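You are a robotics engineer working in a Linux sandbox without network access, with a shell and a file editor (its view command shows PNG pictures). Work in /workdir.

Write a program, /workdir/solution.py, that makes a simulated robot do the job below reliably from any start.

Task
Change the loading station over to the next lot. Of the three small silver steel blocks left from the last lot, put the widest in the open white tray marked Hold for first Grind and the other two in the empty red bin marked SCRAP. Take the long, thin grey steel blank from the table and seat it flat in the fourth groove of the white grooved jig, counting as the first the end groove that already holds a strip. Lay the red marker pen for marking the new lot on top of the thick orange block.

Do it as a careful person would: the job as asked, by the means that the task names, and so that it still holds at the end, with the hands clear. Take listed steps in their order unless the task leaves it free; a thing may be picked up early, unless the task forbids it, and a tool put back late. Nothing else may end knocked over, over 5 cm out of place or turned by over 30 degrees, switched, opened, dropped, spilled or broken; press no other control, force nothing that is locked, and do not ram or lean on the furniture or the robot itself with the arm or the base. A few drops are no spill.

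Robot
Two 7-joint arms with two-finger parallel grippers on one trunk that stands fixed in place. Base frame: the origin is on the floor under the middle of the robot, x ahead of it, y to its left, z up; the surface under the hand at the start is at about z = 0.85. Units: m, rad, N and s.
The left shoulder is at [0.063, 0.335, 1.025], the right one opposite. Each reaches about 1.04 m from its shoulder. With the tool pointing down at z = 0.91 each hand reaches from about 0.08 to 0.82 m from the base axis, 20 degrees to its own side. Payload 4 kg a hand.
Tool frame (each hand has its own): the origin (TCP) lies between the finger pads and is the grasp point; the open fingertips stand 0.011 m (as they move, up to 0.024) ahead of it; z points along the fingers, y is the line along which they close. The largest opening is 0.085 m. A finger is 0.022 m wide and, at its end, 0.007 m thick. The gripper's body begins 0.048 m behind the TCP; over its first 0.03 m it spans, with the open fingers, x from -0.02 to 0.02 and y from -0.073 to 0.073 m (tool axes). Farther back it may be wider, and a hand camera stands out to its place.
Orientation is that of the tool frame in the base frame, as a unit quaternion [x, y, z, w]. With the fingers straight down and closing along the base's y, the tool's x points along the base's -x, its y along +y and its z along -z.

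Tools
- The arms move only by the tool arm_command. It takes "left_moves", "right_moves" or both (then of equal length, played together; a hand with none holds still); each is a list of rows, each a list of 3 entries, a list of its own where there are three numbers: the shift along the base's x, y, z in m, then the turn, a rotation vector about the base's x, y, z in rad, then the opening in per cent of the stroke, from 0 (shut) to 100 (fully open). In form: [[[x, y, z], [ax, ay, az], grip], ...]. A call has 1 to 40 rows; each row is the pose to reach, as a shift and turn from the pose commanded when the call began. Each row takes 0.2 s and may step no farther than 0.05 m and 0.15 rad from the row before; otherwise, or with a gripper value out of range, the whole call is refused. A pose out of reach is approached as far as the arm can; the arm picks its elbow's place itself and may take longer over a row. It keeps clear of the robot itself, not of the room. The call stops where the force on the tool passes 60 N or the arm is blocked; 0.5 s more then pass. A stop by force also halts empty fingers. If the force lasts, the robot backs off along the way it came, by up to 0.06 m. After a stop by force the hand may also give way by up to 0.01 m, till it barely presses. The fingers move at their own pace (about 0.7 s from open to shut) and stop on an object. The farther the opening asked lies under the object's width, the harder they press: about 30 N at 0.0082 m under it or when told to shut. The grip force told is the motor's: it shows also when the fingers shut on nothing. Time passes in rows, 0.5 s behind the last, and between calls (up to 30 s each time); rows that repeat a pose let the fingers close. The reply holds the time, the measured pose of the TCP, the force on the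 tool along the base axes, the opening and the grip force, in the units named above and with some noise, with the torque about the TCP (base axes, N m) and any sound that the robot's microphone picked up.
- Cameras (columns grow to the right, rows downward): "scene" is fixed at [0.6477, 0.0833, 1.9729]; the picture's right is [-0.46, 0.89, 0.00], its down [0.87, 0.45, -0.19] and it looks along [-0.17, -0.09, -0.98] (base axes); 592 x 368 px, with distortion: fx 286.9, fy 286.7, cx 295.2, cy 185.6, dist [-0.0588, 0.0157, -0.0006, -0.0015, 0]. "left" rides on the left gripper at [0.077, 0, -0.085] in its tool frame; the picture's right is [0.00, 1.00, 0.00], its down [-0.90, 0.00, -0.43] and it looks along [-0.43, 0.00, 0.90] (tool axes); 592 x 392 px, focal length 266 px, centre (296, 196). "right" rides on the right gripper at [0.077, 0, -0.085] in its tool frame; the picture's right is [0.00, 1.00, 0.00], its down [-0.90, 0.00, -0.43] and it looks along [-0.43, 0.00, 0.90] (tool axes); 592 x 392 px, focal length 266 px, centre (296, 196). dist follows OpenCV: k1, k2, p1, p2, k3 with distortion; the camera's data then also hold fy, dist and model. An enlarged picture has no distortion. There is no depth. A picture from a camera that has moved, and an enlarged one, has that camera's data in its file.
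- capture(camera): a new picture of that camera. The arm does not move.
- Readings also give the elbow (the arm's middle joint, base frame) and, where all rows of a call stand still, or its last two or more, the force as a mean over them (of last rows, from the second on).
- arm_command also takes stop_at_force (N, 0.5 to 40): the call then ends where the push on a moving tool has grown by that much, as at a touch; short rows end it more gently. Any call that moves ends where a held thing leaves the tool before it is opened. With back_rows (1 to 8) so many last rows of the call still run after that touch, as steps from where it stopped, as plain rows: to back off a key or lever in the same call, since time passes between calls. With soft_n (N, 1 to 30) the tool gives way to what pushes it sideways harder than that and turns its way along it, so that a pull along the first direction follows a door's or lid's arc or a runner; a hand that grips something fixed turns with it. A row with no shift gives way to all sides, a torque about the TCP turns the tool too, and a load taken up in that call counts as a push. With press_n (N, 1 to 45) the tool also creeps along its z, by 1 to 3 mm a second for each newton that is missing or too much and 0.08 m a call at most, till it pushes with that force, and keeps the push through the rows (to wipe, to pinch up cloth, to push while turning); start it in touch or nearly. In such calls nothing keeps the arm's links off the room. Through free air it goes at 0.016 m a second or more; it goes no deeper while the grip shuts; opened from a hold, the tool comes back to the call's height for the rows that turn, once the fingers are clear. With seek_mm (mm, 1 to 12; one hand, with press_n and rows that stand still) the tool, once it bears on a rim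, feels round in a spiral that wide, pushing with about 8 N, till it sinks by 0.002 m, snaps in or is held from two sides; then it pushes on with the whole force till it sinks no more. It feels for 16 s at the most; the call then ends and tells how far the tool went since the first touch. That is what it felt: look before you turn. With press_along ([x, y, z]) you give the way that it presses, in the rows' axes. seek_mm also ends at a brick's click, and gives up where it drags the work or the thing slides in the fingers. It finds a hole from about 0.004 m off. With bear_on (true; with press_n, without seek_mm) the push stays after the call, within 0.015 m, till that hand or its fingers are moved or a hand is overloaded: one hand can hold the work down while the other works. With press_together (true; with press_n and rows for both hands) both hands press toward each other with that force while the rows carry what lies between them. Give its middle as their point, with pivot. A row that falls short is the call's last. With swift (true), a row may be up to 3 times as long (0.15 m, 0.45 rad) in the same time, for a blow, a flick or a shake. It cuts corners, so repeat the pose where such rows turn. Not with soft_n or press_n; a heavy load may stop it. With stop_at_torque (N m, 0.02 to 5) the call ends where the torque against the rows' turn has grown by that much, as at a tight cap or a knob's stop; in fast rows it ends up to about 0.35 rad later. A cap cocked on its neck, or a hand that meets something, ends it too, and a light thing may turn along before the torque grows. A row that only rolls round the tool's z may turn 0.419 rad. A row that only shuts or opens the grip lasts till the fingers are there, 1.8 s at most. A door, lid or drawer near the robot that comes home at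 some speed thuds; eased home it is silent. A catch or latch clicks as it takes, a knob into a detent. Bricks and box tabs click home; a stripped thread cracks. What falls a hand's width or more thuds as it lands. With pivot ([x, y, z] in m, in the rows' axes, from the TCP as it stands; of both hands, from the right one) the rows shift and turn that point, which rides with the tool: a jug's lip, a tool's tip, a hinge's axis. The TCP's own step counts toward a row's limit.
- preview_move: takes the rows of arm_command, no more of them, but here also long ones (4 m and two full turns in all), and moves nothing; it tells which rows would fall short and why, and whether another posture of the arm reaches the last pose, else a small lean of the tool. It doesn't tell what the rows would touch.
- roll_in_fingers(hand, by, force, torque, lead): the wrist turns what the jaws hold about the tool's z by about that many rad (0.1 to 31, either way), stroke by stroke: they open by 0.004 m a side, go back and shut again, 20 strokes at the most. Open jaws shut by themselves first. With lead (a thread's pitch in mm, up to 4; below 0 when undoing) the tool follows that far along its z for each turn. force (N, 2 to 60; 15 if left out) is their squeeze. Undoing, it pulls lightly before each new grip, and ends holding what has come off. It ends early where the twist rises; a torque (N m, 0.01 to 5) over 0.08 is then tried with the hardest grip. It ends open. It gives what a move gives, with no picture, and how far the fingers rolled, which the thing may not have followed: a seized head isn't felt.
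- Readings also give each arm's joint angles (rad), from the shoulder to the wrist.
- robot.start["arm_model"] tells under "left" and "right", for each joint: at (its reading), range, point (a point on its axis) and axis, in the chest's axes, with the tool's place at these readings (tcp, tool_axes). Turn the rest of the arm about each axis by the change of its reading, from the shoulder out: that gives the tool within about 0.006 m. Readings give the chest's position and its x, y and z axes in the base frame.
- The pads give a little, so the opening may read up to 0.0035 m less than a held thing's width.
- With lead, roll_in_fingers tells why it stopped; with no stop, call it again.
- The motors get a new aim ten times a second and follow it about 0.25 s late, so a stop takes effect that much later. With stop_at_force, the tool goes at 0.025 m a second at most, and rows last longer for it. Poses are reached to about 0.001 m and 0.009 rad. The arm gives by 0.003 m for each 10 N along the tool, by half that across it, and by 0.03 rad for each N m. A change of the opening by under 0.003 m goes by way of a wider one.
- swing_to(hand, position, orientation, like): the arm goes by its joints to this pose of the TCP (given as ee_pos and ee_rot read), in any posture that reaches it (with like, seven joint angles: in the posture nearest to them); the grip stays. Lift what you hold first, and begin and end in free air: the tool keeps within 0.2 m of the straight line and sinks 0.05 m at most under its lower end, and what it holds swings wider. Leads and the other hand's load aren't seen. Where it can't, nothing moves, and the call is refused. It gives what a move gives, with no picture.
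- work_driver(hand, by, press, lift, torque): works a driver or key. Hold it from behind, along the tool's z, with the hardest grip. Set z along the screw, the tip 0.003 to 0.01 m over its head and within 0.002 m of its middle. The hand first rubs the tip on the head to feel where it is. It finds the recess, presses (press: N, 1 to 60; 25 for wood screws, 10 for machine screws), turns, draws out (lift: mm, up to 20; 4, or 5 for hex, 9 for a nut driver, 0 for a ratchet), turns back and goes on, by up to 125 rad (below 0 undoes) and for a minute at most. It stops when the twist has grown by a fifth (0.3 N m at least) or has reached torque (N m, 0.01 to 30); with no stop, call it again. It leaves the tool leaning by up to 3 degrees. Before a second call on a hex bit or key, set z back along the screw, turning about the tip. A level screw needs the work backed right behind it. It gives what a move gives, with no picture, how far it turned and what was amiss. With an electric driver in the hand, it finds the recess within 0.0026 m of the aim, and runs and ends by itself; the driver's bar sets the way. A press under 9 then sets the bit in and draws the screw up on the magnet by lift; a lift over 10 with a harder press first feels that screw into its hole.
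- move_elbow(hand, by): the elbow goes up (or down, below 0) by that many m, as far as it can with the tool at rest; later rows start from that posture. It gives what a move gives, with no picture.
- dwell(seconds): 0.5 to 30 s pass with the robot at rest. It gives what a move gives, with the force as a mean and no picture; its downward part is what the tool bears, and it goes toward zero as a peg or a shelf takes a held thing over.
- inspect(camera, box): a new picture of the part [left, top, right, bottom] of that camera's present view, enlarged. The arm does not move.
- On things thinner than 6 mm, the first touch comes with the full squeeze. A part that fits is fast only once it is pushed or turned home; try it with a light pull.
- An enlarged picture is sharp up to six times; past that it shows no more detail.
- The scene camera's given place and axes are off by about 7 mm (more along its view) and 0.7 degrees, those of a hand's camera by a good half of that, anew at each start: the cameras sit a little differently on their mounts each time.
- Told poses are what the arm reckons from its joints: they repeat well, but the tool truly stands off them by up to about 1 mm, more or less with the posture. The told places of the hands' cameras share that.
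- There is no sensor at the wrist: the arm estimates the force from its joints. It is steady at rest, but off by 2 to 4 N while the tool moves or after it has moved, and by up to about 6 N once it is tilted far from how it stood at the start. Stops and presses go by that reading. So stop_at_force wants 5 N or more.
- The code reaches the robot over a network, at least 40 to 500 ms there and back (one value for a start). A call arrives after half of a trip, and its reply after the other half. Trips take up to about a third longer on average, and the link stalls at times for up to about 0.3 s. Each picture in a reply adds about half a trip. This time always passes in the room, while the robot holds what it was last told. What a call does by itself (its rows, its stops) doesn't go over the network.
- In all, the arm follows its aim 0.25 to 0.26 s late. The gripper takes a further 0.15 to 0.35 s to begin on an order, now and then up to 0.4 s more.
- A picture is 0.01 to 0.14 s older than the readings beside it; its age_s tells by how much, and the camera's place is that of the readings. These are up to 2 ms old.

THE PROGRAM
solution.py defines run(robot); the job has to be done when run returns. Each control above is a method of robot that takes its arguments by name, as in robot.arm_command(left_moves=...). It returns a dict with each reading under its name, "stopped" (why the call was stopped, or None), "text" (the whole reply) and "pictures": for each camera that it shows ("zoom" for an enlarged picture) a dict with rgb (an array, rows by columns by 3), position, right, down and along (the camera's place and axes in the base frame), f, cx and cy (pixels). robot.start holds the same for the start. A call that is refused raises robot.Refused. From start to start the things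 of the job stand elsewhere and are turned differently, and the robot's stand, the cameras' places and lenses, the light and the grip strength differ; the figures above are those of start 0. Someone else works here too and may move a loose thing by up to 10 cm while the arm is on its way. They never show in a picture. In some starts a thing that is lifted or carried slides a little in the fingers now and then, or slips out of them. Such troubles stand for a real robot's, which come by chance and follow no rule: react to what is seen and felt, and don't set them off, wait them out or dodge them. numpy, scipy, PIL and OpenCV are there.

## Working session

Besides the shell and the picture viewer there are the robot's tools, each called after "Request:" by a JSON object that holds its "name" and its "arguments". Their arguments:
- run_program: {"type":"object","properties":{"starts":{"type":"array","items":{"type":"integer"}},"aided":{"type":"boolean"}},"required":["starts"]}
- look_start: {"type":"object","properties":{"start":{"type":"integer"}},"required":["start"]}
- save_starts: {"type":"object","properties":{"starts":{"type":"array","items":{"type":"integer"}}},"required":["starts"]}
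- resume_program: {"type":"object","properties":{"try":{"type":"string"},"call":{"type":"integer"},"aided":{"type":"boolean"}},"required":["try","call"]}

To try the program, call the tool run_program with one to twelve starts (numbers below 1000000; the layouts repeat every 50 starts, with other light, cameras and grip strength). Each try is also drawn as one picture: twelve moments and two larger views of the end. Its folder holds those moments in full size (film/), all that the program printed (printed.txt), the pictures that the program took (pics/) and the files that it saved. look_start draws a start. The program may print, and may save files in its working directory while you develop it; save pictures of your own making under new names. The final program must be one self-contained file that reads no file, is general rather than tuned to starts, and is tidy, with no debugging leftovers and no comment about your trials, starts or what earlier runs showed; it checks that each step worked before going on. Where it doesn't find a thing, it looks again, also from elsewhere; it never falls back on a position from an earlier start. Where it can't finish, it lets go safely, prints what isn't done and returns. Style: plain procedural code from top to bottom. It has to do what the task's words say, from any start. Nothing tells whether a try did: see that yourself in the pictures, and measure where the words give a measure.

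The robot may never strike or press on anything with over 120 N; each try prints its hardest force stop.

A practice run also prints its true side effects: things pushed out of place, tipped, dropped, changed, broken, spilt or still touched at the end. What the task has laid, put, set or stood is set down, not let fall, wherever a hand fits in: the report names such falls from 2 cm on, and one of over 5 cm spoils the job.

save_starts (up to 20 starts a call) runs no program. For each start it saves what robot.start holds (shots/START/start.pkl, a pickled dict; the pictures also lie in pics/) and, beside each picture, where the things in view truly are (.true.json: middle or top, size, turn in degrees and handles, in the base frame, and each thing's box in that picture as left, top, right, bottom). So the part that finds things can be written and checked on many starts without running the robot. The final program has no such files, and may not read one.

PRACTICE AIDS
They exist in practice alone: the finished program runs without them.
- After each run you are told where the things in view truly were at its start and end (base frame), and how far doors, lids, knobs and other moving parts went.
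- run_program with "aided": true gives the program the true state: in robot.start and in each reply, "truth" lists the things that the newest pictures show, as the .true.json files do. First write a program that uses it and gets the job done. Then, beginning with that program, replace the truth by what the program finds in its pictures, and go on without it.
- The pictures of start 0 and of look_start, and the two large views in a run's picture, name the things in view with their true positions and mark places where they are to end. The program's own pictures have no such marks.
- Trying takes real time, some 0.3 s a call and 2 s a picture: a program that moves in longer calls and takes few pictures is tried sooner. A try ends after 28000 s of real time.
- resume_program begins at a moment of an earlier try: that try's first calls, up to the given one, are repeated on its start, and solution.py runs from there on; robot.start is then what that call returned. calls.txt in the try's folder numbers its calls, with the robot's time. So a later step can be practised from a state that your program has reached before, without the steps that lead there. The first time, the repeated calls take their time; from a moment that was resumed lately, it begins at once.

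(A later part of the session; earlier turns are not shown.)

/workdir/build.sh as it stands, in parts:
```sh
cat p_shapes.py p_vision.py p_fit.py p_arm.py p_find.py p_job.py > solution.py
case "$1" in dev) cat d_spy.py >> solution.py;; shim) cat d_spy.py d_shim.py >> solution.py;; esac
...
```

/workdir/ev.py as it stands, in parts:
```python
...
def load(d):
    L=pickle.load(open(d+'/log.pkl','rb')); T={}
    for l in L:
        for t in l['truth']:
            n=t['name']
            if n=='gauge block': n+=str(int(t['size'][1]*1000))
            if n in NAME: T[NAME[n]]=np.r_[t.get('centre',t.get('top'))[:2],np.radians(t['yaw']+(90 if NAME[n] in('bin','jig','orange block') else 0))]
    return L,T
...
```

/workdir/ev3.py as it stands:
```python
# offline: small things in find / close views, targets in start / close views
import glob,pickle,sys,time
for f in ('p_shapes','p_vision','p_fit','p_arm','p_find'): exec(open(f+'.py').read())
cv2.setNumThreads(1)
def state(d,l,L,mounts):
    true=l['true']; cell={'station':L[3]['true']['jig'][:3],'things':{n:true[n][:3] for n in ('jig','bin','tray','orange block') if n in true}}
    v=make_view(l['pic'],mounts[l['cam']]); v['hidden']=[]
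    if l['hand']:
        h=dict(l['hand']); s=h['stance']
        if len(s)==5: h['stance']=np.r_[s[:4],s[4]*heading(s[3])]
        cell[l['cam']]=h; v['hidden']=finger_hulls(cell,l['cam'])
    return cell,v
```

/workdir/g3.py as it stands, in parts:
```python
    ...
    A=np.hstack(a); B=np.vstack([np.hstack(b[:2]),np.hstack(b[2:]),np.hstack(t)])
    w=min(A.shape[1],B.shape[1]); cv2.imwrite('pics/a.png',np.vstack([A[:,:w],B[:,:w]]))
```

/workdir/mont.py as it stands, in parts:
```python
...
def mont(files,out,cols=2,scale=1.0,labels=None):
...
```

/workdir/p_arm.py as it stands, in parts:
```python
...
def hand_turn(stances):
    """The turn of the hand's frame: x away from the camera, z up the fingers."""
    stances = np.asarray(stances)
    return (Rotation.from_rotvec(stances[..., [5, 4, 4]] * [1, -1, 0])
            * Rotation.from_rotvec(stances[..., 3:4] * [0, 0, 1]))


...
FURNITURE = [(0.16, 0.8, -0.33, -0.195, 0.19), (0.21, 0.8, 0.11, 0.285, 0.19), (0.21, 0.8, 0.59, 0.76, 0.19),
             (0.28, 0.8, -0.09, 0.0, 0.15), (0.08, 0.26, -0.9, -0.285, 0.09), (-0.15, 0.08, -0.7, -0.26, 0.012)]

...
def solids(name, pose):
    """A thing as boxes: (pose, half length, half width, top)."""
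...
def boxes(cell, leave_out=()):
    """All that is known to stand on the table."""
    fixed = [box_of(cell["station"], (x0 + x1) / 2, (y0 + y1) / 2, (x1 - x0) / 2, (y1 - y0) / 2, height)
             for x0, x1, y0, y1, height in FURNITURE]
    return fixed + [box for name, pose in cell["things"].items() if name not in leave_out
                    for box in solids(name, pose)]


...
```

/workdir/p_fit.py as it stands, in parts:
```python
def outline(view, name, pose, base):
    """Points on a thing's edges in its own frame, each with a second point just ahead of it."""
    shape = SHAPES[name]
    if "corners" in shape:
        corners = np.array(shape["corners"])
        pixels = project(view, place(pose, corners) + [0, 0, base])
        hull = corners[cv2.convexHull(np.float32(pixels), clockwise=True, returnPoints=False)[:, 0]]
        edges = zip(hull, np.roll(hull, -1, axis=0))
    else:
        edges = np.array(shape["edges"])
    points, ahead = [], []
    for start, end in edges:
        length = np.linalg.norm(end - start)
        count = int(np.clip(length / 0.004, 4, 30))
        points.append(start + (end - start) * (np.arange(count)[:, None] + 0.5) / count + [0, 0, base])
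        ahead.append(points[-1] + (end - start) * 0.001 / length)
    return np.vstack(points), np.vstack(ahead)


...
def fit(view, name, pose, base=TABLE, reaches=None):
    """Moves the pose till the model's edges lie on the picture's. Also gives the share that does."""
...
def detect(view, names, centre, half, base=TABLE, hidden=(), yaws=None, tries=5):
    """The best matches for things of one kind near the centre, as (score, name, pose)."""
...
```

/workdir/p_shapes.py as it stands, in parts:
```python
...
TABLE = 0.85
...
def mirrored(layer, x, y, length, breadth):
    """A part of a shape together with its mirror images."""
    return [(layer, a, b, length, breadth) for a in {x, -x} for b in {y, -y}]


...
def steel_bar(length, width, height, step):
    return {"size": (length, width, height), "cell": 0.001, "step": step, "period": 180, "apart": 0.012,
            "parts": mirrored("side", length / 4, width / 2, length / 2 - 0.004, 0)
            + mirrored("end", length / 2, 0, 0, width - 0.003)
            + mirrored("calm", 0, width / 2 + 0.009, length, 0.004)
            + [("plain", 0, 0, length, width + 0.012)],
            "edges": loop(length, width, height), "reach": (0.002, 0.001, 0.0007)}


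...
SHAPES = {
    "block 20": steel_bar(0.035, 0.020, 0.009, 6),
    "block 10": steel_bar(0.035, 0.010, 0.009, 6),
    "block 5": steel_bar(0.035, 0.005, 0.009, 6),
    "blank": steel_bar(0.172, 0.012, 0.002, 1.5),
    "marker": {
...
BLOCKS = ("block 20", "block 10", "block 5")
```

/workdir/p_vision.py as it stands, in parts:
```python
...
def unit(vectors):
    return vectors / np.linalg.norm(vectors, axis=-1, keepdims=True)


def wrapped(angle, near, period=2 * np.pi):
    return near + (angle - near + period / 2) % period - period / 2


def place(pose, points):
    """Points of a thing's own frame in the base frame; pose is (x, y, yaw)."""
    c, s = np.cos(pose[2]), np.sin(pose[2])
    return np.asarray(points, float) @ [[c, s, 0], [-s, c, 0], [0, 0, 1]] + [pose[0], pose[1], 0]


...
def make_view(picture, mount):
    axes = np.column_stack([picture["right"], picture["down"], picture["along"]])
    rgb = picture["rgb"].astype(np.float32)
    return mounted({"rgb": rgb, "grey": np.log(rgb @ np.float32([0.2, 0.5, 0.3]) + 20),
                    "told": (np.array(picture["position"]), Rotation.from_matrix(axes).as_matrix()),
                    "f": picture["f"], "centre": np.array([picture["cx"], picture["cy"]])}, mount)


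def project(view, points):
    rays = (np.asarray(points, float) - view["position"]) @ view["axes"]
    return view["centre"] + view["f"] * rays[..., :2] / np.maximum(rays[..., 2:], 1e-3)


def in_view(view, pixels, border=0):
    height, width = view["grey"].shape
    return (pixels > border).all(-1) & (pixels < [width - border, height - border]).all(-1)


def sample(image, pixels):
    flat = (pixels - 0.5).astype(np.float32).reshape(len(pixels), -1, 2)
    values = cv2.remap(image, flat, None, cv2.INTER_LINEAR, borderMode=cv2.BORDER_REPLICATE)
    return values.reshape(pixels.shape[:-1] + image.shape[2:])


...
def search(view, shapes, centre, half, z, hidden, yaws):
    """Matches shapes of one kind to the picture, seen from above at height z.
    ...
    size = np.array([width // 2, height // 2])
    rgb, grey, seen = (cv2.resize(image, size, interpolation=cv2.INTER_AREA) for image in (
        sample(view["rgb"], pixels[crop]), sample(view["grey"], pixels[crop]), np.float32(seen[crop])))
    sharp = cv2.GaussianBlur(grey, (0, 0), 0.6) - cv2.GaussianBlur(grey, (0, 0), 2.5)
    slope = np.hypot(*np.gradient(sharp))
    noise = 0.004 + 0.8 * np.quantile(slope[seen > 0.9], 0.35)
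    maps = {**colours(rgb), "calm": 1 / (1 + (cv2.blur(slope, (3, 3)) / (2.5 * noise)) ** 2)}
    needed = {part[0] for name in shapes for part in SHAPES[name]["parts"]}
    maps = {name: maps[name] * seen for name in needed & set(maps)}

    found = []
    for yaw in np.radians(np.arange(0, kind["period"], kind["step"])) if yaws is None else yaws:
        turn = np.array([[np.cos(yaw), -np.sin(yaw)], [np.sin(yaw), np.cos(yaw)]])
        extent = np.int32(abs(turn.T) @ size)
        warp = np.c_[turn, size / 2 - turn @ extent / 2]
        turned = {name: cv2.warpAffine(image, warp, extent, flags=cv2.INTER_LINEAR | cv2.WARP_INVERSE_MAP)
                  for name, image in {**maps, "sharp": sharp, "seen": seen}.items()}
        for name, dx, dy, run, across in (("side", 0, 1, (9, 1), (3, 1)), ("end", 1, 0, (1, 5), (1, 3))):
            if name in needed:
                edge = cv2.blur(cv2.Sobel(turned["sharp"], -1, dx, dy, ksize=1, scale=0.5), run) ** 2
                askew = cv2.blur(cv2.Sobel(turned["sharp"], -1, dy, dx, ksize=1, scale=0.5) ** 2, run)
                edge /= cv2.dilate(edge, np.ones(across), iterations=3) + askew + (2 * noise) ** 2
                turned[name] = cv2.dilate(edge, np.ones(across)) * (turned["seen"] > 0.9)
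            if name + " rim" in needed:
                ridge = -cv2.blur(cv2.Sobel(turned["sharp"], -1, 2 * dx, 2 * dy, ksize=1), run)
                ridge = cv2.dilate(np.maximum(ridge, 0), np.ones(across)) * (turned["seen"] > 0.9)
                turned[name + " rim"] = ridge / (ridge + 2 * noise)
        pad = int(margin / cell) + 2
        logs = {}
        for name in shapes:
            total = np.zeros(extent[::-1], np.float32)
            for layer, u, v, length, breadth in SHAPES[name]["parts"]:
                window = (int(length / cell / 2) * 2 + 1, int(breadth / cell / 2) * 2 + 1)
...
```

```bash
cd /workdir && python - <<'EOF'
s=open('p_vision.py').read()
s=s.replace('''    maps = {name: maps[name] * seen for name in needed & set(maps)}
''','''    maps = {name: maps[name] * seen + (1 - seen) * 0.4 * (name == "calm") for name in needed & set(maps)}
''')
open('p_vision.py','w').write(s)
EOF
cat > p_find.py <<'EOF'


# ---------------------------------------------------------------- finding the things

def finger_hulls(cell, hand):
    """The corners of the gripper's parts that its own camera sees."""
    stance, half = cell[hand]["stance"], cell[hand]["gap"] / 2
    tips = 1.8 * (2 * half) ** 2
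    parts = [[(0.013, half - 0.002, half + 0.012, tips - 0.002), (0.015, half - 0.002, half + 0.02, tips + 0.04)],
             [(0.021, half, half + 0.03, tips + 0.034), (0.021, 0, 0.08, 0.09)]]
    return [stance[:3] + hand_turn(stance).apply([(x, side * y, z) for width, inner, outer, z in part
                                                  for x in (-width, width) for y in (inner, outer)])
            for part in parts for side in (-1, 1)]


def box_corners(box):
    pose, length, width, top = box
    return place(pose, [(x, y, z) for x in (-length, length) for y in (-width, width) for z in (TABLE, top)])


def table_cover(cell):
    """The corners of the large things, whose edges must not be taken for a small thing's."""
    fixed = [box_corners(box) for box in boxes(cell, leave_out=cell["things"])]
    return fixed + [np.vstack([box_corners(box) for box in solids(name, pose)])
                    for name, pose in cell["things"].items() if name in LARGE]
EOF
cat >> p_shapes.py <<'EOF'
LARGE = ("jig", "orange block", "bin", "tray")
EOF
cat >> ev3.py <<'EOF'
def one(a):
    d,kind,where=a; L=pickle.load(open(d+'/log.pkl','rb')); mounts=pickle.load(open(d+'/mounts.pkl','rb')); out=[]
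    kinds=list(BLOCKS) if kind=='block' else [kind]
    for i,l in enumerate(L):
        if not l['name'].startswith(where) or l['cam']=='scene' or (where!='start' and kind not in l['name'].replace('orange block','orange') and kind not in LARGE) or (kind in LARGE and where!='start' and kind not in l['name']): continue
        if l['name']=='start': l['true']=L[6]['true']
        cell,v=state(d,l,L,mounts); J=cell['station']; t0=time.time()
        hidden=v['hidden']+([] if kind in LARGE else table_cover(cell))
        if where=='start': c,h=J[:2]+[0.08,0.17],np.array([0.32,0.45])
        else:
            ray=v['axes'][:,2]; c=(v['position']+ray*(0.86-v['position'][2])/ray[2])[:2]; h=np.array([0.2,0.25] if where=='find' else [0.11,0.11])
        M=[m for m in detect(v,kinds,c,h,TABLE,hidden,tries=8) if m[2][0]>J[0]-0.245]; s=''
        T={n:l['true'][n] for n in kinds if n in l['true'] and l['true'][n][3]<0.8505}
        for n,p in T.items():
            if not in_view(v,project(v,np.r_[p[:2],p[4]]),15) or (abs(p[:2]-c)>h).any(): continue
            m=[m for m in M if np.linalg.norm(m[2][:2]-p[:2])<0.02]
            per=np.radians(SHAPES[n]['period'] if n!='marker' else 180)
            s+=f" {n[6:] if kind=='block' else ''}:"+(f"{m[0][0]:.2f}"+('' if m[0][1]==n else '('+m[0][1][6:]+')')+f"/{np.linalg.norm(m[0][2][:2]-p[:2])*1000:.0f}/{abs(np.degrees(wrapped(m[0][2][2]-p[2],0,per))):.0f}" if m else '----')
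        F=[m for m in M if all(np.linalg.norm(m[2][:2]-l['true'][n][:2])>0.02 for n in kinds if n in l['true'])]
        if F: s+=f" F{F[0][0]:.2f}"+(f"@{np.round((F[0][2][:2]-J[:2])*100).astype(int)}" if F[0][0]>0.55 else '')
        out.append(f"{i}{s}")
    return d.split('start')[1]+'> '+' | '.join(out)+f' {time.time()-t0:.1f}s'
if __name__=='__main__':
    from multiprocessing import Pool
    with Pool(2) as p:
      for k in sys.argv[1].split(','):
       for w in sys.argv[2].split(','):
        print('==',k,w)
        for r in p.imap(one,[(d,k,w) for d in sorted(glob.glob(sys.argv[3] if len(sys.argv)>3 else 'runs/01[58]*'))]): print(r[:260])
EOF
time python ev3.py block find,look_closely
```

```text
== block find
0> 7 20:0.70/1/3 F0.68@[-3 31] | 11 10:0.75(5)/6/1 5:0.74/1/1 F0.64@[-18 -27] | 15 10:0.67(5)/8/8 F0.61@[-18 -27] 1.1s
1> 7 20:0.97/1/0 F0.74@[-4 37] | 11 10:0.63/1/5 5:0.77/1/1 F0.69@[-18 -29] | 15 10:0.86/1/0 F0.70@[-22  18] 1.1s
3> 7 20:0.77/0/1 F0.66@[-2 35] | 11 10:---- 5:0.84/1/1 F0.66@[-14  10] | 15 10:---- F0.69@[-14  10] 1.0s
10> 7 20:0.97/1/0 F0.68@[ 2 25] | 13 10:0.99/1/0 5:0.61/1/0 F0.64@[-19 -27] | 19 10:0.98/1/0 F0.64@[-19 -27] 1.0s
11> 7 20:0.98/0/0 F0.74@[-5 31] | 13 10:0.97/1/0 5:0.68/3/7 F0.66@[-19 -29] | 19 10:0.96/1/0 F0.76@[-12  20] 1.0s
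13> 7 20:0.95/1/0 F0.72@[-5 33] | 13 10:0.79/0/0 5:0.55/2/2 F0.62@[-19 -27] | 19 10:0.94/0/1 F0.65@[-18 -27] 1.0s
14> 7 20:0.98/0/0 F0.62@[-6 38] | 13 10:0.79/1/2 5:0.91/3/1 F0.61@[-18 -27] | 19 10:0.84/1/1 F0.61@[-18 -27] 1.0s
17> 7 20:0.96/1/0 F0.61@[-5 37] | 13 10:0.63/0/1 5:0.61/4/1 F0.56@[-19 -27] | 19 10:0.96/1/0 F0.69@[-19 -27] 1.1s
2> 7 20:0.64/1/2 F0.67@[-4 31] | 13 10:0.76/1/1 5:0.76/1/3 F0.66@[-18  12] | 19 10:0.65(5)/9/0 F0.70@[-19  13] 0.9s
4> 7 20:0.97/1/1 F0.59@[-5 26] | 13 10:0.85/1/1 5:0.70/3/1 F0.69@[-18 -25] | 19 10:0.85/2/1 F0.61@[-22  12] 1.0s
5> 7 20:0.82/1/0 F0.55@[13 26] | 13 10:0.73(5)/7/1 5:0.78/6/0 F0.62@[-18 -27] | 19 10:0.75(5)/5/1 F0.51 0.7s
6> 7 20:0.96/1/0 F0.65@[ 0 37] | 19 10:0.85/1/2 5:0.87/1/2 F0.71@[-21  11] | 25 20:0.93(5)/14/0 10:0.94/1/1 F0.71@[-21  11] 1.0s
7> 7 20:0.84/2/1 F0.57@[-5 26] | 13 10:0.79/1/2 5:0.70(10)/2/5 F0.65@[-19 -27] | 19 10:0.98/0/0 F0.54 0.9s
8> 7 20:0.90/2/1 F0.57@[-5 25] | 13 10:0.53(5)/8/1 5:0.79/1/2 F0.63@[-19 -27] | 19 10:0.76/0/0 F0.71@[-19 -27] 1.0s
9> 7 20:0.96/1/0 F0.53 | 19 10:0.99/1/0 5:0.66/2/5 F0.62@[-19 -27] | 25 10:0.98/0/0 F0.65@[-10  19] 1.0s
== block look_closely
0> 8 20:0.99/1/0 F0.69@[-1 31] | 12 5:0.99/0/0 F0.40 | 16 10:0.89/1/1 F0.65@[-18 -25] 0.3s
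1> 8 20:0.96/1/0 F0.74@[ 0 35] | 12 10:0.87/0/0 5:0.98/1/1 F0.70@[-22   5] | 16 10:0.96/1/0 F0.51 0.2s
3> 8 20:0.92/0/0 F0.62@[-1 35] | 12 5:0.81/6/1 F0.42 | 16 10:0.94/1/0 F0.42 0.2s
10> 8 20:0.89/1/0 F0.00 | 14 5:0.91/1/1 F0.34 | 20 10:0.99/1/0 F0.65@[-18 -25] 0.2s
11> 8 20:0.89/1/1 F0.41 | 14 5:0.90/1/0 F0.52 | 20 10:0.79/1/0 F0.69@[-18 -25] 0.3s
13> 8 20:0.99/1/0 F0.53 | 14 10:0.96/1/0 5:0.93/1/0 F0.53 | 20 10:0.81/1/1 F0.62@[-24  -5] 0.3s
14> 8 20:0.98/1/0 F0.55 | 14 10:0.62(20)/5/3 5:0.66/2/0 F0.56@[-24  -4] | 20 10:0.95/2/1 F0.54 0.2s
17> 8 20:0.94/0/0 F0.61@[ 1 33] | 14 10:0.91/1/0 5:0.94/1/0 F0.49 | 20 10:0.79/1/1 F0.66@[-24   2] 0.4s
2> 8 20:0.97/1/0 F0.58@[-3 32] | 14 5:0.88/1/0 F0.59@[-24   3] | 20 10:0.75/1/0 F0.41 0.3s
4> 8 20:0.80/1/1 F0.33 | 14 5:0.94/1/0 F0.51 | 20 10:0.80/1/0 F0.29 0.2s
5> 8 20:0.97/2/0 F0.51 | 14 5:0.70(10)/2/1 F0.39 | 20 10:0.91/1/1 F0.52 0.3s
6> 8 20:0.94/1/0 F0.53 | 20 10:0.94/1/0 5:0.88/1/0 F0.57@[-24   0] | 26 10:0.92/1/1 F0.60@[-23  -1] 0.3s
7> 8 20:0.88/2/1 F0.46 | 14 5:0.98/0/0 F0.48 | 20 10:0.89/1/1 F0.39 0.3s
8> 8 20:0.95/2/0 F0.57@[-7 33] | 14 10:0.52(20)/15/9 5:0.90/0/1 F0.44 | 20 10:0.74/1/0 F0.50 0.3s
9> 8 20:0.94/1/0 F0.47 | 20 10:0.98/1/0 5:0.95/1/0 F0.36 | 26 10:0.99/0/0 F0.44 0.3s
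real	0m28.492s
user	0m54.376s
sys	0m0.763s
```

```bash
cd /workdir && cat > crop.py <<'EOF'
# crop.py run:idx:name ...  -> crops round the true thing
import sys; exec(open('ev3.py').read().split('def one')[0]); from mont import mont
ims=[];labs=[]
for a in sys.argv[2:]:
    r,i,n=a.split(':'); d=glob.glob('runs/'+r)[0]; L=pickle.load(open(d+'/log.pkl','rb')); l=L[int(i)]
    try: m=pickle.load(open(d+'/mounts.pkl','rb'))[l['cam']]
    except Exception: m=l['hand']['mount']
    v=make_view(l['pic'],m); n={'20':'block 20','10':'block 10','5':'block 5'}.get(n,n); p=l['true'][n]
    c=project(v,np.r_[p[:2],p[4]]); r=float(sys.argv[1])*v['f']/((np.r_[p[:2],p[4]]-v['position'])@v['axes'][:,2]); k=100/r
    im=cv2.warpAffine(l['pic']['rgb'][...,::-1].copy(),np.array([[k,0,100-k*(c[0]-.5)],[0,k,100-k*(c[1]-.5)]]),(200,200),flags=cv2.INTER_CUBIC)
    ims.append(im);labs.append(a.replace('*start','s'))
mont(ims,'pics/a.png',6,1,labs)
EOF
python crop.py 0.04 018*start14:14:5 018*start5:14:5 015*start3:12:5 015*start3:11:10 015*start3:15:10 018*start8:20:10 018*start2:20:10 018*start2:7:20 015*start0:7:20 015*start0:11:10 018*start13:13:5 018*start10:13:5 018*start17:13:10 018*start8:13:10 018*start4:8:20 018*start11:20:10 018*start17:20:10 018*start4:20:10
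```

```text
(no output)
```

View /workdir/pics/a.png

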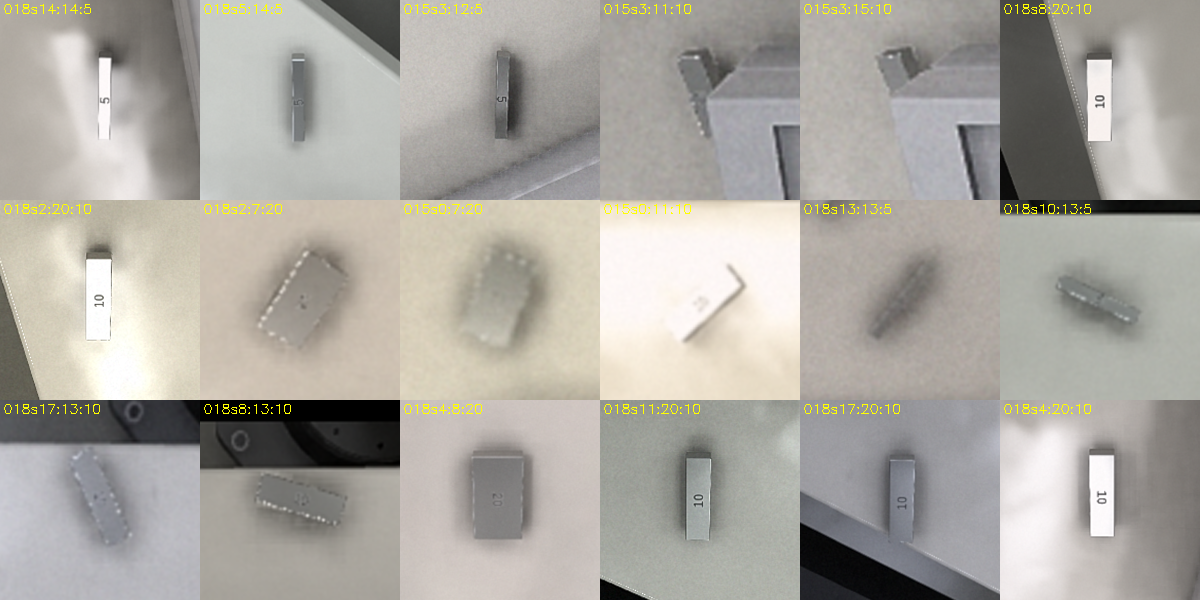

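```bash
cd /workdir && python - <<'EOF'
s=open('p_vision.py').read()
s=s.replace('''                turned[name] = cv2.dilate(edge, np.ones(across)) * (turned["seen"] > 0.9)
''','''                turned[name] = cv2.dilate(edge, np.ones(across)) * (turned["seen"] > 0.9)
                turned["no " + name] = 1 - turned[name]
''')
open('p_vision.py','w').write(s)
s=open('p_shapes.py').read()
s=s.replace('''            + mirrored("calm", 0, width / 2 + 0.009, length, 0.004)
''','''            + mirrored("no side", length / 2 + 0.011, width / 2, 0.004, 0)
            + mirrored("calm", 0, width / 2 + 0.009, length, 0.004)
''')
open('p_shapes.py','w').write(s)
s=open('p_arm.py').read()
s=s.replace("(-0.15, 0.08, -0.7, -0.26, 0.012)","(-0.21, 0.08, -0.7, -0.25, 0.015)")
open('p_arm.py','w').write(s)
s=open('p_fit.py').read()
s=s.replace('''    points, ahead = [], []
    for start, end in edges:
        length = np.linalg.norm(end - start)
        count = int(np.clip(length / 0.004, 4, 30))
''','''    points, ahead = [], []
    for start, end in edges:
        length = np.linalg.norm(end - start)
        count = int(np.clip(length / 0.004, 8 if len(edges) == 4 else 4, 30))
''')
open('p_fit.py','w').write(s)
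EOF
time python ev3.py block find,look_closely
```

```text
== block find
0> 7 20:0.73/1/3 F0.67@[-3 31] | 11 10:0.73(5)/9/1 5:0.74/1/1 F0.49 | 15 10:0.74(5)/8/8 F0.50 1.0s
1> 7 20:0.97/1/0 F0.73@[ 0 35] | 11 10:0.69/1/5 5:0.84/1/1 F0.67@[-22  18] | 15 10:0.83/1/0 F0.67@[-22  18] 1.2s
3> 7 20:0.80/0/1 F0.72@[-2 35] | 11 10:0.49(5)/3/12 5:0.82/1/4 F0.65@[-14  10] | 15 10:---- F0.66@[-14  22] 1.2s
10> 7 20:0.98/1/0 F0.72@[ 3 31] | 13 10:0.99/1/0 5:0.70/0/1 F0.43 | 19 10:0.99/1/0 F0.53 1.0s
11> 7 20:0.99/0/0 F0.73@[-5 31] | 13 10:0.96/1/0 5:0.67/16/1 F0.58@[-24  -7] | 19 10:0.98/1/0 F0.72@[-12  20] 1.2s
13> 7 20:0.97/1/0 F0.60@[-5 33] | 13 10:0.80/0/0 5:0.54/1/6 F0.47 | 19 10:0.95/0/1 F0.58@[-8 18] 1.1s
14> 7 20:0.98/0/0 F0.64@[-6 38] | 13 10:0.81/1/2 5:0.94/3/1 F0.54 | 19 10:0.87/1/1 F0.58@[-17  21] 1.0s
17> 7 20:0.96/1/0 F0.62@[-5 37] | 13 10:0.64/0/1 5:0.64/4/1 F0.48 | 19 10:0.97/1/0 F0.53 1.1s
2> 7 20:0.73/1/1 F0.70@[-4 31] | 13 10:0.76/1/1 5:0.78/1/3 F0.69@[-19  12] | 19 10:0.72(5)/9/0 F0.63@[-19  12] 1.2s
4> 7 20:0.98/1/1 F0.54 | 13 10:0.82/1/1 5:0.71/3/1 F0.57@[-22  12] | 19 10:0.86/2/1 F0.00 1.1s
5> 7 20:0.82/1/0 F0.61@[13 26] | 13 10:0.79(5)/7/1 5:0.83/6/0 F0.58@[-23 -11] | 19 10:0.81(5)/5/1 F0.48 0.8s
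6> 7 20:0.97/1/0 F0.67@[ 0 37] | 19 10:0.84/1/1 5:0.82/1/2 F0.72@[-21  11] | 25 20:0.93(5)/14/0 10:0.96/1/1 F0.69@[-21  12] 1.0s
7> 7 20:0.87/2/0 F0.57@[13 26] | 13 10:0.79/1/2 5:0.79(10)/2/5 F0.48 | 19 10:0.98/0/0 F0.46 1.1s
8> 7 20:0.91/2/1 F0.60@[-6 35] | 13 10:0.58(5)/8/1 5:0.83/2/8 F0.46 | 19 10:0.76/0/0 F0.46 1.0s
9> 7 20:0.96/1/0 F0.63@[18 26] | 19 10:0.99/1/0 5:0.65/1/2 F0.64@[-10  18] | 25 10:0.99/0/0 F0.61@[-20  19] 1.1s
== block look_closely
0> 8 20:0.99/1/0 F0.66@[-4 36] | 12 5:0.99/0/0 F0.56@[-21  -1] | 16 10:0.89/1/1 F0.47 0.4s
1> 8 20:0.97/1/0 F0.67@[ 0 35] | 12 10:0.91/0/0 5:0.98/1/1 F0.50 | 16 10:0.97/1/0 F0.56@[-24 -11] 0.3s
3> 8 20:0.96/0/0 F0.60@[-1 35] | 12 5:0.83/6/1 F0.50 | 16 10:0.96/1/0 F0.51 0.2s
10> 8 20:0.95/1/0 F0.41 | 14 5:0.93/1/1 F0.00 | 20 10:0.99/1/0 F0.49 0.3s
11> 8 20:0.91/1/1 F0.41 | 14 5:0.93/1/0 F0.58@[-24  -1] | 20 10:0.86/1/1 F0.56@[-24 -16] 0.4s
13> 8 20:0.99/1/0 F0.67@[ 0 33] | 14 10:0.97/1/0 5:0.95/1/0 F0.55 | 20 10:0.83/1/1 F0.62@[-24  -1] 0.4s
14> 8 20:0.99/1/0 F0.55@[-4 29] | 14 10:0.67(20)/5/1 5:0.67/2/0 F0.57@[-13  -2] | 20 10:0.95/2/1 F0.57@[-11 -14] 0.2s
17> 8 20:0.93/0/0 F0.66@[ 1 33] | 14 10:0.92/1/0 5:0.96/1/0 F0.52 | 20 10:0.81/1/2 F0.59@[-24   2] 0.4s
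2> 8 20:0.96/1/0 F0.64@[-3 32] | 14 5:0.90/1/0 F0.59@[-24   3] | 20 10:0.78/1/0 F0.50 0.4s
4> 8 20:0.78/1/1 F0.33 | 14 5:0.95/1/0 F0.60@[-22  12] | 20 10:0.78/1/0 F0.44 0.3s
5> 8 20:0.98/2/0 F0.56@[ 6 34] | 14 5:0.78(10)/2/1 F0.47 | 20 10:0.94/1/1 F0.50 0.4s
6> 8 20:0.95/1/0 F0.55@[ 0 37] | 20 10:0.95/1/1 5:0.91/1/0 F0.50 | 26 10:0.93/1/1 F0.63@[-23  -1] 0.3s
7> 8 20:0.93/2/1 F0.53 | 14 5:0.98/0/0 F0.36 | 20 10:0.91/1/1 F0.44 0.4s
8> 8 20:0.97/2/0 F0.62@[-5 37] | 14 10:0.54(20)/15/9 5:0.93/0/1 F0.48 | 20 10:0.67/1/0 F0.54 0.3s
9> 8 20:0.95/1/0 F0.54 | 20 10:0.97/1/0 5:0.96/1/0 F0.44 | 26 10:0.99/0/0 F0.50 0.3s
real	0m33.178s
user	1m1.071s
sys	0m0.972s
```

```bash
cd /workdir && cat > ev4.py <<'EOF'
exec(open('ev3.py').read().split('def one')[0])
def one(a):
    d,kind=a; L=pickle.load(open(d+'/log.pkl','rb')); out=[]
    try: mounts=pickle.load(open(d+'/mounts.pkl','rb'))
    except Exception: mounts={l['cam']:l['hand']['mount'] for l in L if l['hand']}
    kinds=list(BLOCKS) if kind=='block' else [kind]
    for i,l in enumerate(L):
        where=l['name'].split(':')[0]
        if where not in('find','look_closely') or kind not in l['name'] or 'orange' in l['name']: continue
        cell,v=state(d,l,L,mounts); J=cell['station']
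        hidden=v['hidden']+table_cover(cell)
        ray=v['axes'][:,2]; c=(v['position']+ray*(0.86-v['position'][2])/ray[2])[:2]; h=np.array([0.2,0.25] if where=='find' else [0.11,0.11])
        z=TABLE+SHAPES[kinds[0]]['edges'][0][0][2]
        for score,n,pose in search(v,kinds,c,h,z,hidden,None)[:8]:
            dist={m:np.linalg.norm(pose[:2]-l['true'][m][:2]) for m in kinds if m in l['true']}
            if not dist: continue
            m=min(dist,key=dist.get)
            if l['true'][m][3]>0.8505 and dist[m]<0.05: continue
            out.append(dict(d=d,i=i,where=where,score=score,name=n,pose=pose,true=m if dist[m]<0.012 else None,near=dist[m],T=l['true'][m],mount=mounts[l['cam']],J=J))
    return out
if __name__=='__main__':
    from multiprocessing import Pool
    with Pool(2) as p:
        for k in sys.argv[1].split(','):
            R=sum(p.map(one,[(d,k) for d in sorted(glob.glob(sys.argv[2]))]),[])
            pickle.dump(R,open(f'cand_{k}.pkl','wb')); print(k,len(R))
EOF
time python ev4.py block,blank,marker 'runs/01[58]*'
cat > ev5.py <<'EOF'
exec(open('ev3.py').read().split('def one')[0])
def sharpness(view,pose,start,end,slack):
    start,end=np.array(start),np.array(end)
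    pieces=int(np.linalg.norm(end-start)/0.012)+1
    line=start+(end-start)*np.linspace(0,1,12*pieces)[:,None]
    pixel=np.linalg.norm(place(pose,start)-view['position'])/view['f']
    offsets=np.arange(-48,49)*pixel/4
    across=np.cross(unit(end-start),[0,0,1])*offsets[:,None]
    prof=sample(view['grey'],project(view,place(pose,line[:,None]+across))).reshape(pieces,12,-1).mean(1)
    sl=gaussian_filter1d(prof,3,axis=1,order=1)-gaussian_filter1d(prof,10,axis=1,order=1)
    e=4*abs(sl).mean(0)
    return e[abs(offsets)<=slack+pixel/2].max(), np.quantile(e,0.25)
def feats(view,name,pose,base=TABLE):
    L,W,H=SHAPES[name]['size']; z=base+SHAPES[name]['edges'][0][0][2]; x,y=L/2,W/2
    S=[sharpness(view,pose,(-x+.002,s*y,z),(x-.002,s*y,z),0.0007) for s in(-1,1)]
    E=[sharpness(view,pose,(s*x,-y+.001,z),(s*x,y-.001,z),0.002) for s in(-1,1)]
    C=[min(sharpness(view,pose,(e*(x+.007),s*y,z),(e*(x+.016),s*y,z),0.0015)[0] for s in(-1,1)) for e in(-1,1)]
    return sorted(s[0] for s in S),sorted(e[0] for e in E),max(C),np.mean([s[1] for s in S+E])
if __name__=='__main__':
  R=pickle.load(open(f'cand_{sys.argv[1]}.pkl','rb')); cache={}; rows=[]
  for r in R:
    if r['d'] not in cache: cache={r['d']:pickle.load(open(r['d']+'/log.pkl','rb'))}
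    v=make_view(cache[r['d']][r['i']]['pic'],r['mount'])
    pose,share=fit(v,r['name'],r['pose'])
    r.update(fit=pose,share=share,f=feats(v,r['name'],pose))
  pickle.dump(R,open(f'cand_{sys.argv[1]}.pkl','wb'))
  for w in('look_closely',):
    for t in(1,0):
        X=sorted([r for r in R if r['where']==w and bool(r['true'])==t and (t or r['near']>0.03)],key=lambda r:r['score']*r['share']*(1 if t else -1))
        print(w,'true' if t else 'false',len(X))
        for r in X[:16]: print('  ',r['d'][-2:],r['i'],r['name'][-2:],(r['true'] or '')[-2:],f"{r['score']:.2f} {r['share']:.2f}",np.int32(np.r_[r['f']]*1000),np.round((r['fit']-r['J'])[:2]*100))
EOF
python ev5.py block
```

```text
block 717
blank 348
marker 207
look_closely true 65
   14 20 10 10 0.52 0.00 [7 7 0 1 0 1] [-14. -13.]
   t7 14  5  5 0.54 0.28 [ 5 16  5  7  3  2] [-18.   6.]
   t3 12 10  5 0.45 0.41 [ 2  5  2 22  2  1] [-14.  -2.]
   t3 12  5  5 0.50 0.44 [ 6 10  7 11  4  2] [-12.  -2.]
   10 14  5  5 0.62 0.38 [ 9 21  2  5  1  1] [-20.  -1.]
   t9 20  5  5 0.58 0.41 [6 9 3 4 1 1] [-15.  -2.]
   t7 8  5 20 0.70 0.50 [ 4 18  4  7  1  1] [ 3. 31.]
   13 8  5 20 0.72 0.53 [  1 190   3   3   1   1] [ 7. 38.]
   t0 8  5 20 0.73 0.56 [ 2 72  5  6  1  1] [ 5. 36.]
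   t7 14  5 10 0.63 0.66 [16 70  6 10  2  3] [-19.  -4.]
   14 14 20 10 0.95 0.47 [ 10 106  65 101   1   2] [-13. -12.]
   t8 20 10 10 0.80 0.56 [ 92 157 110 261   1   3] [-22.  -2.]
   14 14  5  5 0.81 0.56 [ 86  91  16 225   2   2] [-13.  -4.]
   10 8  5 20 0.74 0.62 [ 7 38  4 18  1  1] [ 9. 37.]
   t3 8  5 20 0.69 0.69 [  6 147   6   8   2   1] [ 5. 29.]
   17 8  5 20 0.66 0.72 [  5 174   8  11   2   2] [12. 38.]
look_closely false 191
   t2 20 20  0.69 0.72 [317 387   7  10 324   3] [-29. -16.]
   t2 20 20  0.64 0.75 [311 491  13  17 295   3] [-29. -13.]
   13 8 20  0.69 0.66 [ 99 135   9  19  34   3] [-0. 33.]
   t1 8 20  0.75 0.59 [ 52 106  10 128  26   2] [-0. 35.]
   t2 20 20  0.65 0.69 [244 527   8  11 323   3] [-29. -11.]
   t2 20 20  0.64 0.69 [323 445   6  13 274   3] [-29. -15.]
   t0 8 20  0.73 0.59 [21 74  3 38 58  2] [-4. 36.]
   17 8  5  0.58 0.75 [ 2 75  5  9 28  2] [ 1. 33.]
   t5 20  5  0.71 0.59 [ 8 57  4  5  2  2] [-28. -10.]
   t2 8  5  0.63 0.65 [ 2 81  6 17 39  2] [-3. 32.]
   t8 20 20  0.72 0.56 [  7  52 225 254   4   3] [-25.   4.]
   t6 26 10  0.57 0.70 [289 538   9  14 300   1] [-23.  -1.]
   t8 8  5  0.57 0.69 [30 41 11 66 36  3] [-5. 37.]
   13 20  5  0.59 0.66 [ 4  5 12 18 14  2] [-24.  -1.]
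   t5 14  5  0.69 0.56 [ 5 32  1  3  1  1] [-27.   2.]
   t0 8 20  0.68 0.56 [ 26 105   5 163  67   3] [-3. 31.]
real	1m57.589s
user	3m15.050s
sys	0m1.937s
```

```bash
cd /workdir && cat > ev6.py <<'EOF'
import pickle,sys,numpy as np
R=pickle.load(open(f'cand_{sys.argv[1]}.pkl','rb'))
def q(r):
    S,E,c,n=r['f']
    return r['score']**0.5*(S[0]/(S[0]+3*n+1.5*c+0.03*S[1])*E[0]/(E[0]+3*n+0.03*S[1]))**0.5
for w in('find','look_closely'):
    G={}
    for r in R:
        if r['where']==w and r['true']: G.setdefault((r['d'],r['i'],r['true']),[]).append(r)
    T=sorted([max(g,key=q) for g in G.values()],key=q)
    F=sorted([r for r in R if r['where']==w and r['near']>(0.03 if sys.argv[1]=='block' else 0.1) and r['fit'][0]-r['J'][0]>-0.245],key=q,reverse=True)
    print(w,len(T),'quantiles',np.round(np.quantile([q(r) for r in T],[.1,.25,.5]),2))
    for X in(T[:7],F[:6]):
        for r in X: print('  ',r['d'][-2:],r['i'],r['name'][-2:],(r['true'] or 'F')[-2:],f"q{q(r):.2f} {r['score']:.2f} {r['share']:.2f}",np.int32(np.r_[r['f']]*1000),np.round((r['fit']-r['J'])[:2]*100),round(np.linalg.norm((r['fit']-r['T'][:3])[:2])*1000) if r['true'] else '')
EOF
python ev6.py block; python ev5.py blank >/dev/null; python ev6.py blank
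```

```text
find 60 quantiles [0.5  0.54 0.68]
   t8 13  5 10 q0.36 0.64 0.53 [11 77  6 16  1  2] [-22.  -2.] 8
   t1 11  5  5 q0.39 0.77 0.91 [ 31 101   8 108   3   4] [-17.   6.] 1
   t3 11  5 10 q0.40 0.59 0.41 [ 27  36  12 111   5   4] [ -8. -20.] 3
   t2 19  5 10 q0.42 0.79 0.66 [ 6 80  8 16  1  1] [-21. -14.] 9
   13 13  5  5 q0.45 0.67 0.44 [10 16 20 59  2  2] [-17.  -2.] 1
   t5 13  5 10 q0.50 0.86 0.72 [  7 137  20  38   1   1] [-21. -13.] 7
   14 19 10 10 q0.50 0.84 0.91 [ 22 136  20  93   5   3] [-13. -13.] 1
   t7 7  5 F q0.55 0.61 0.53 [30 33 10 10  3  1] [13. 26.] 
   t0 7  5 F q0.54 0.71 0.41 [ 74  86  16 104  16   2] [10. 59.] 
   t1 7  5 F q0.54 0.67 0.44 [ 82 103  13 151  11   2] [10. 59.] 
   t8 7  5 F q0.54 0.68 0.44 [ 79  91  12 147   6   2] [10. 59.] 
   t5 7  5 F q0.53 0.70 0.47 [ 87 105  16 147  13   3] [10. 59.] 
   13 7  5 F q0.53 0.69 0.41 [108 145  17 167  19   2] [10. 59.] 
look_closely 52 quantiles [0.6  0.75 0.79]
   t3 12  5  5 q0.29 0.88 0.78 [  9 199  14  26   8   4] [-13.  -1.] 6
   t5 14 10  5 q0.30 0.84 0.72 [ 1 64 20 94  1  2] [-21.   4.] 2
   t7 14  5 10 q0.33 0.63 0.66 [16 70  6 10  2  3] [-19.  -4.] 8
   13 20 10 10 q0.37 0.84 0.81 [110 126   3  96   4   3] [-22.  -4.] 1
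   17 20 10 10 q0.58 0.86 0.75 [77 81 10 89  5  2] [-22.  -5.] 1
   14 20 10 10 q0.59 0.93 0.97 [ 89 181  17 141   2   4] [-13. -13.] 2
   t0 16 10 10 q0.62 0.94 0.84 [ 97 118  12 100   0   3] [-20. -15.] 1
   t8 8  5 F q0.45 0.64 0.41 [ 23  68  16 111   6   2] [-6. 33.] 
   t1 8 20 F q0.44 0.75 0.59 [ 52 106  10 128  26   2] [-0. 35.] 
   t1 12  5 F q0.42 0.67 0.38 [ 8 19  7 38  2  1] [-21.   5.] 
   t8 20  5 F q0.42 0.61 0.47 [ 17  25  11 208   5   2] [-24.   3.] 
   t2 20  5 F q0.41 0.62 0.41 [  9  22  13 114   3   2] [-23.  -8.] 
   13 8 20 F q0.39 0.69 0.66 [ 99 135   9  19  34   3] [-0. 33.] 
find 21 quantiles [0.41 0.47 0.62]
   t4 25 nk nk q0.33 0.61 0.45 [19 24  2 66  1  2] [-21.  19.] 1
   t9 31 nk nk q0.37 0.66 0.72 [ 48 102  26 294  55   4] [-17.  19.] 1
   t9 41 nk nk q0.41 0.74 0.59 [ 38  51   5 201   4   3] [-17.  20.] 1
   t6 31 nk nk q0.43 0.78 0.75 [ 56 115  50  61  39   9] [-22.  19.] 1
   t9 43 nk nk q0.47 0.81 0.79 [ 49  76  10 221  12   3] [-17.  20.] 1
   t0 19 nk nk q0.47 0.72 0.59 [12 44 19 29  2  3] [-20.  13.] 2
   17 25 nk nk q0.56 0.79 0.55 [15 33 16 40  2  2] [-11.  39.] 1
   t3 19 nk F q0.48 0.61 0.55 [ 28  97  50 115   3   5] [-4. 30.] 
   t7 25 nk F q0.47 0.60 0.28 [ 14  16 150 238   2   5] [-15.  27.] 
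   t0 19 nk F q0.45 0.55 0.63 [ 23  37  45 128   2   5] [-2. 29.] 
   t2 25 nk F q0.40 0.66 0.61 [ 43  78  14 186  10   5] [-6. 33.] 
   t9 33 nk F q0.37 0.65 0.49 [ 29  64  11 104   3   5] [-14.  38.] 
   t9 41 nk F q0.33 0.58 0.49 [ 19  31  24 234  12   5] [-21.  29.] 
look_closely 21 quantiles [0.61 0.63 0.67]
   t1 20 nk nk q0.57 0.68 0.53 [26 32 37 39  8  1] [-22.  11.] 1
   t9 46 nk nk q0.61 0.86 0.67 [ 44  61  39 151  22   2] [-17.  20.] 0
   t9 32 nk nk q0.61 0.84 0.67 [ 42  60  30 168  21   1] [-17.  20.] 0
   t9 36 nk nk q0.61 0.84 0.59 [ 35  58  27 154  13   1] [-17.  20.] 0
   t0 20 nk nk q0.62 0.87 0.68 [51 62  6 48  2  1] [-20.  13.] 1
   t9 38 nk nk q0.63 0.85 0.70 [ 37  59  37 159  14   1] [-17.  20.] 0
   t7 26 nk nk q0.64 0.91 0.78 [35 73 13 67  6  1] [-14.  39.] 1
```

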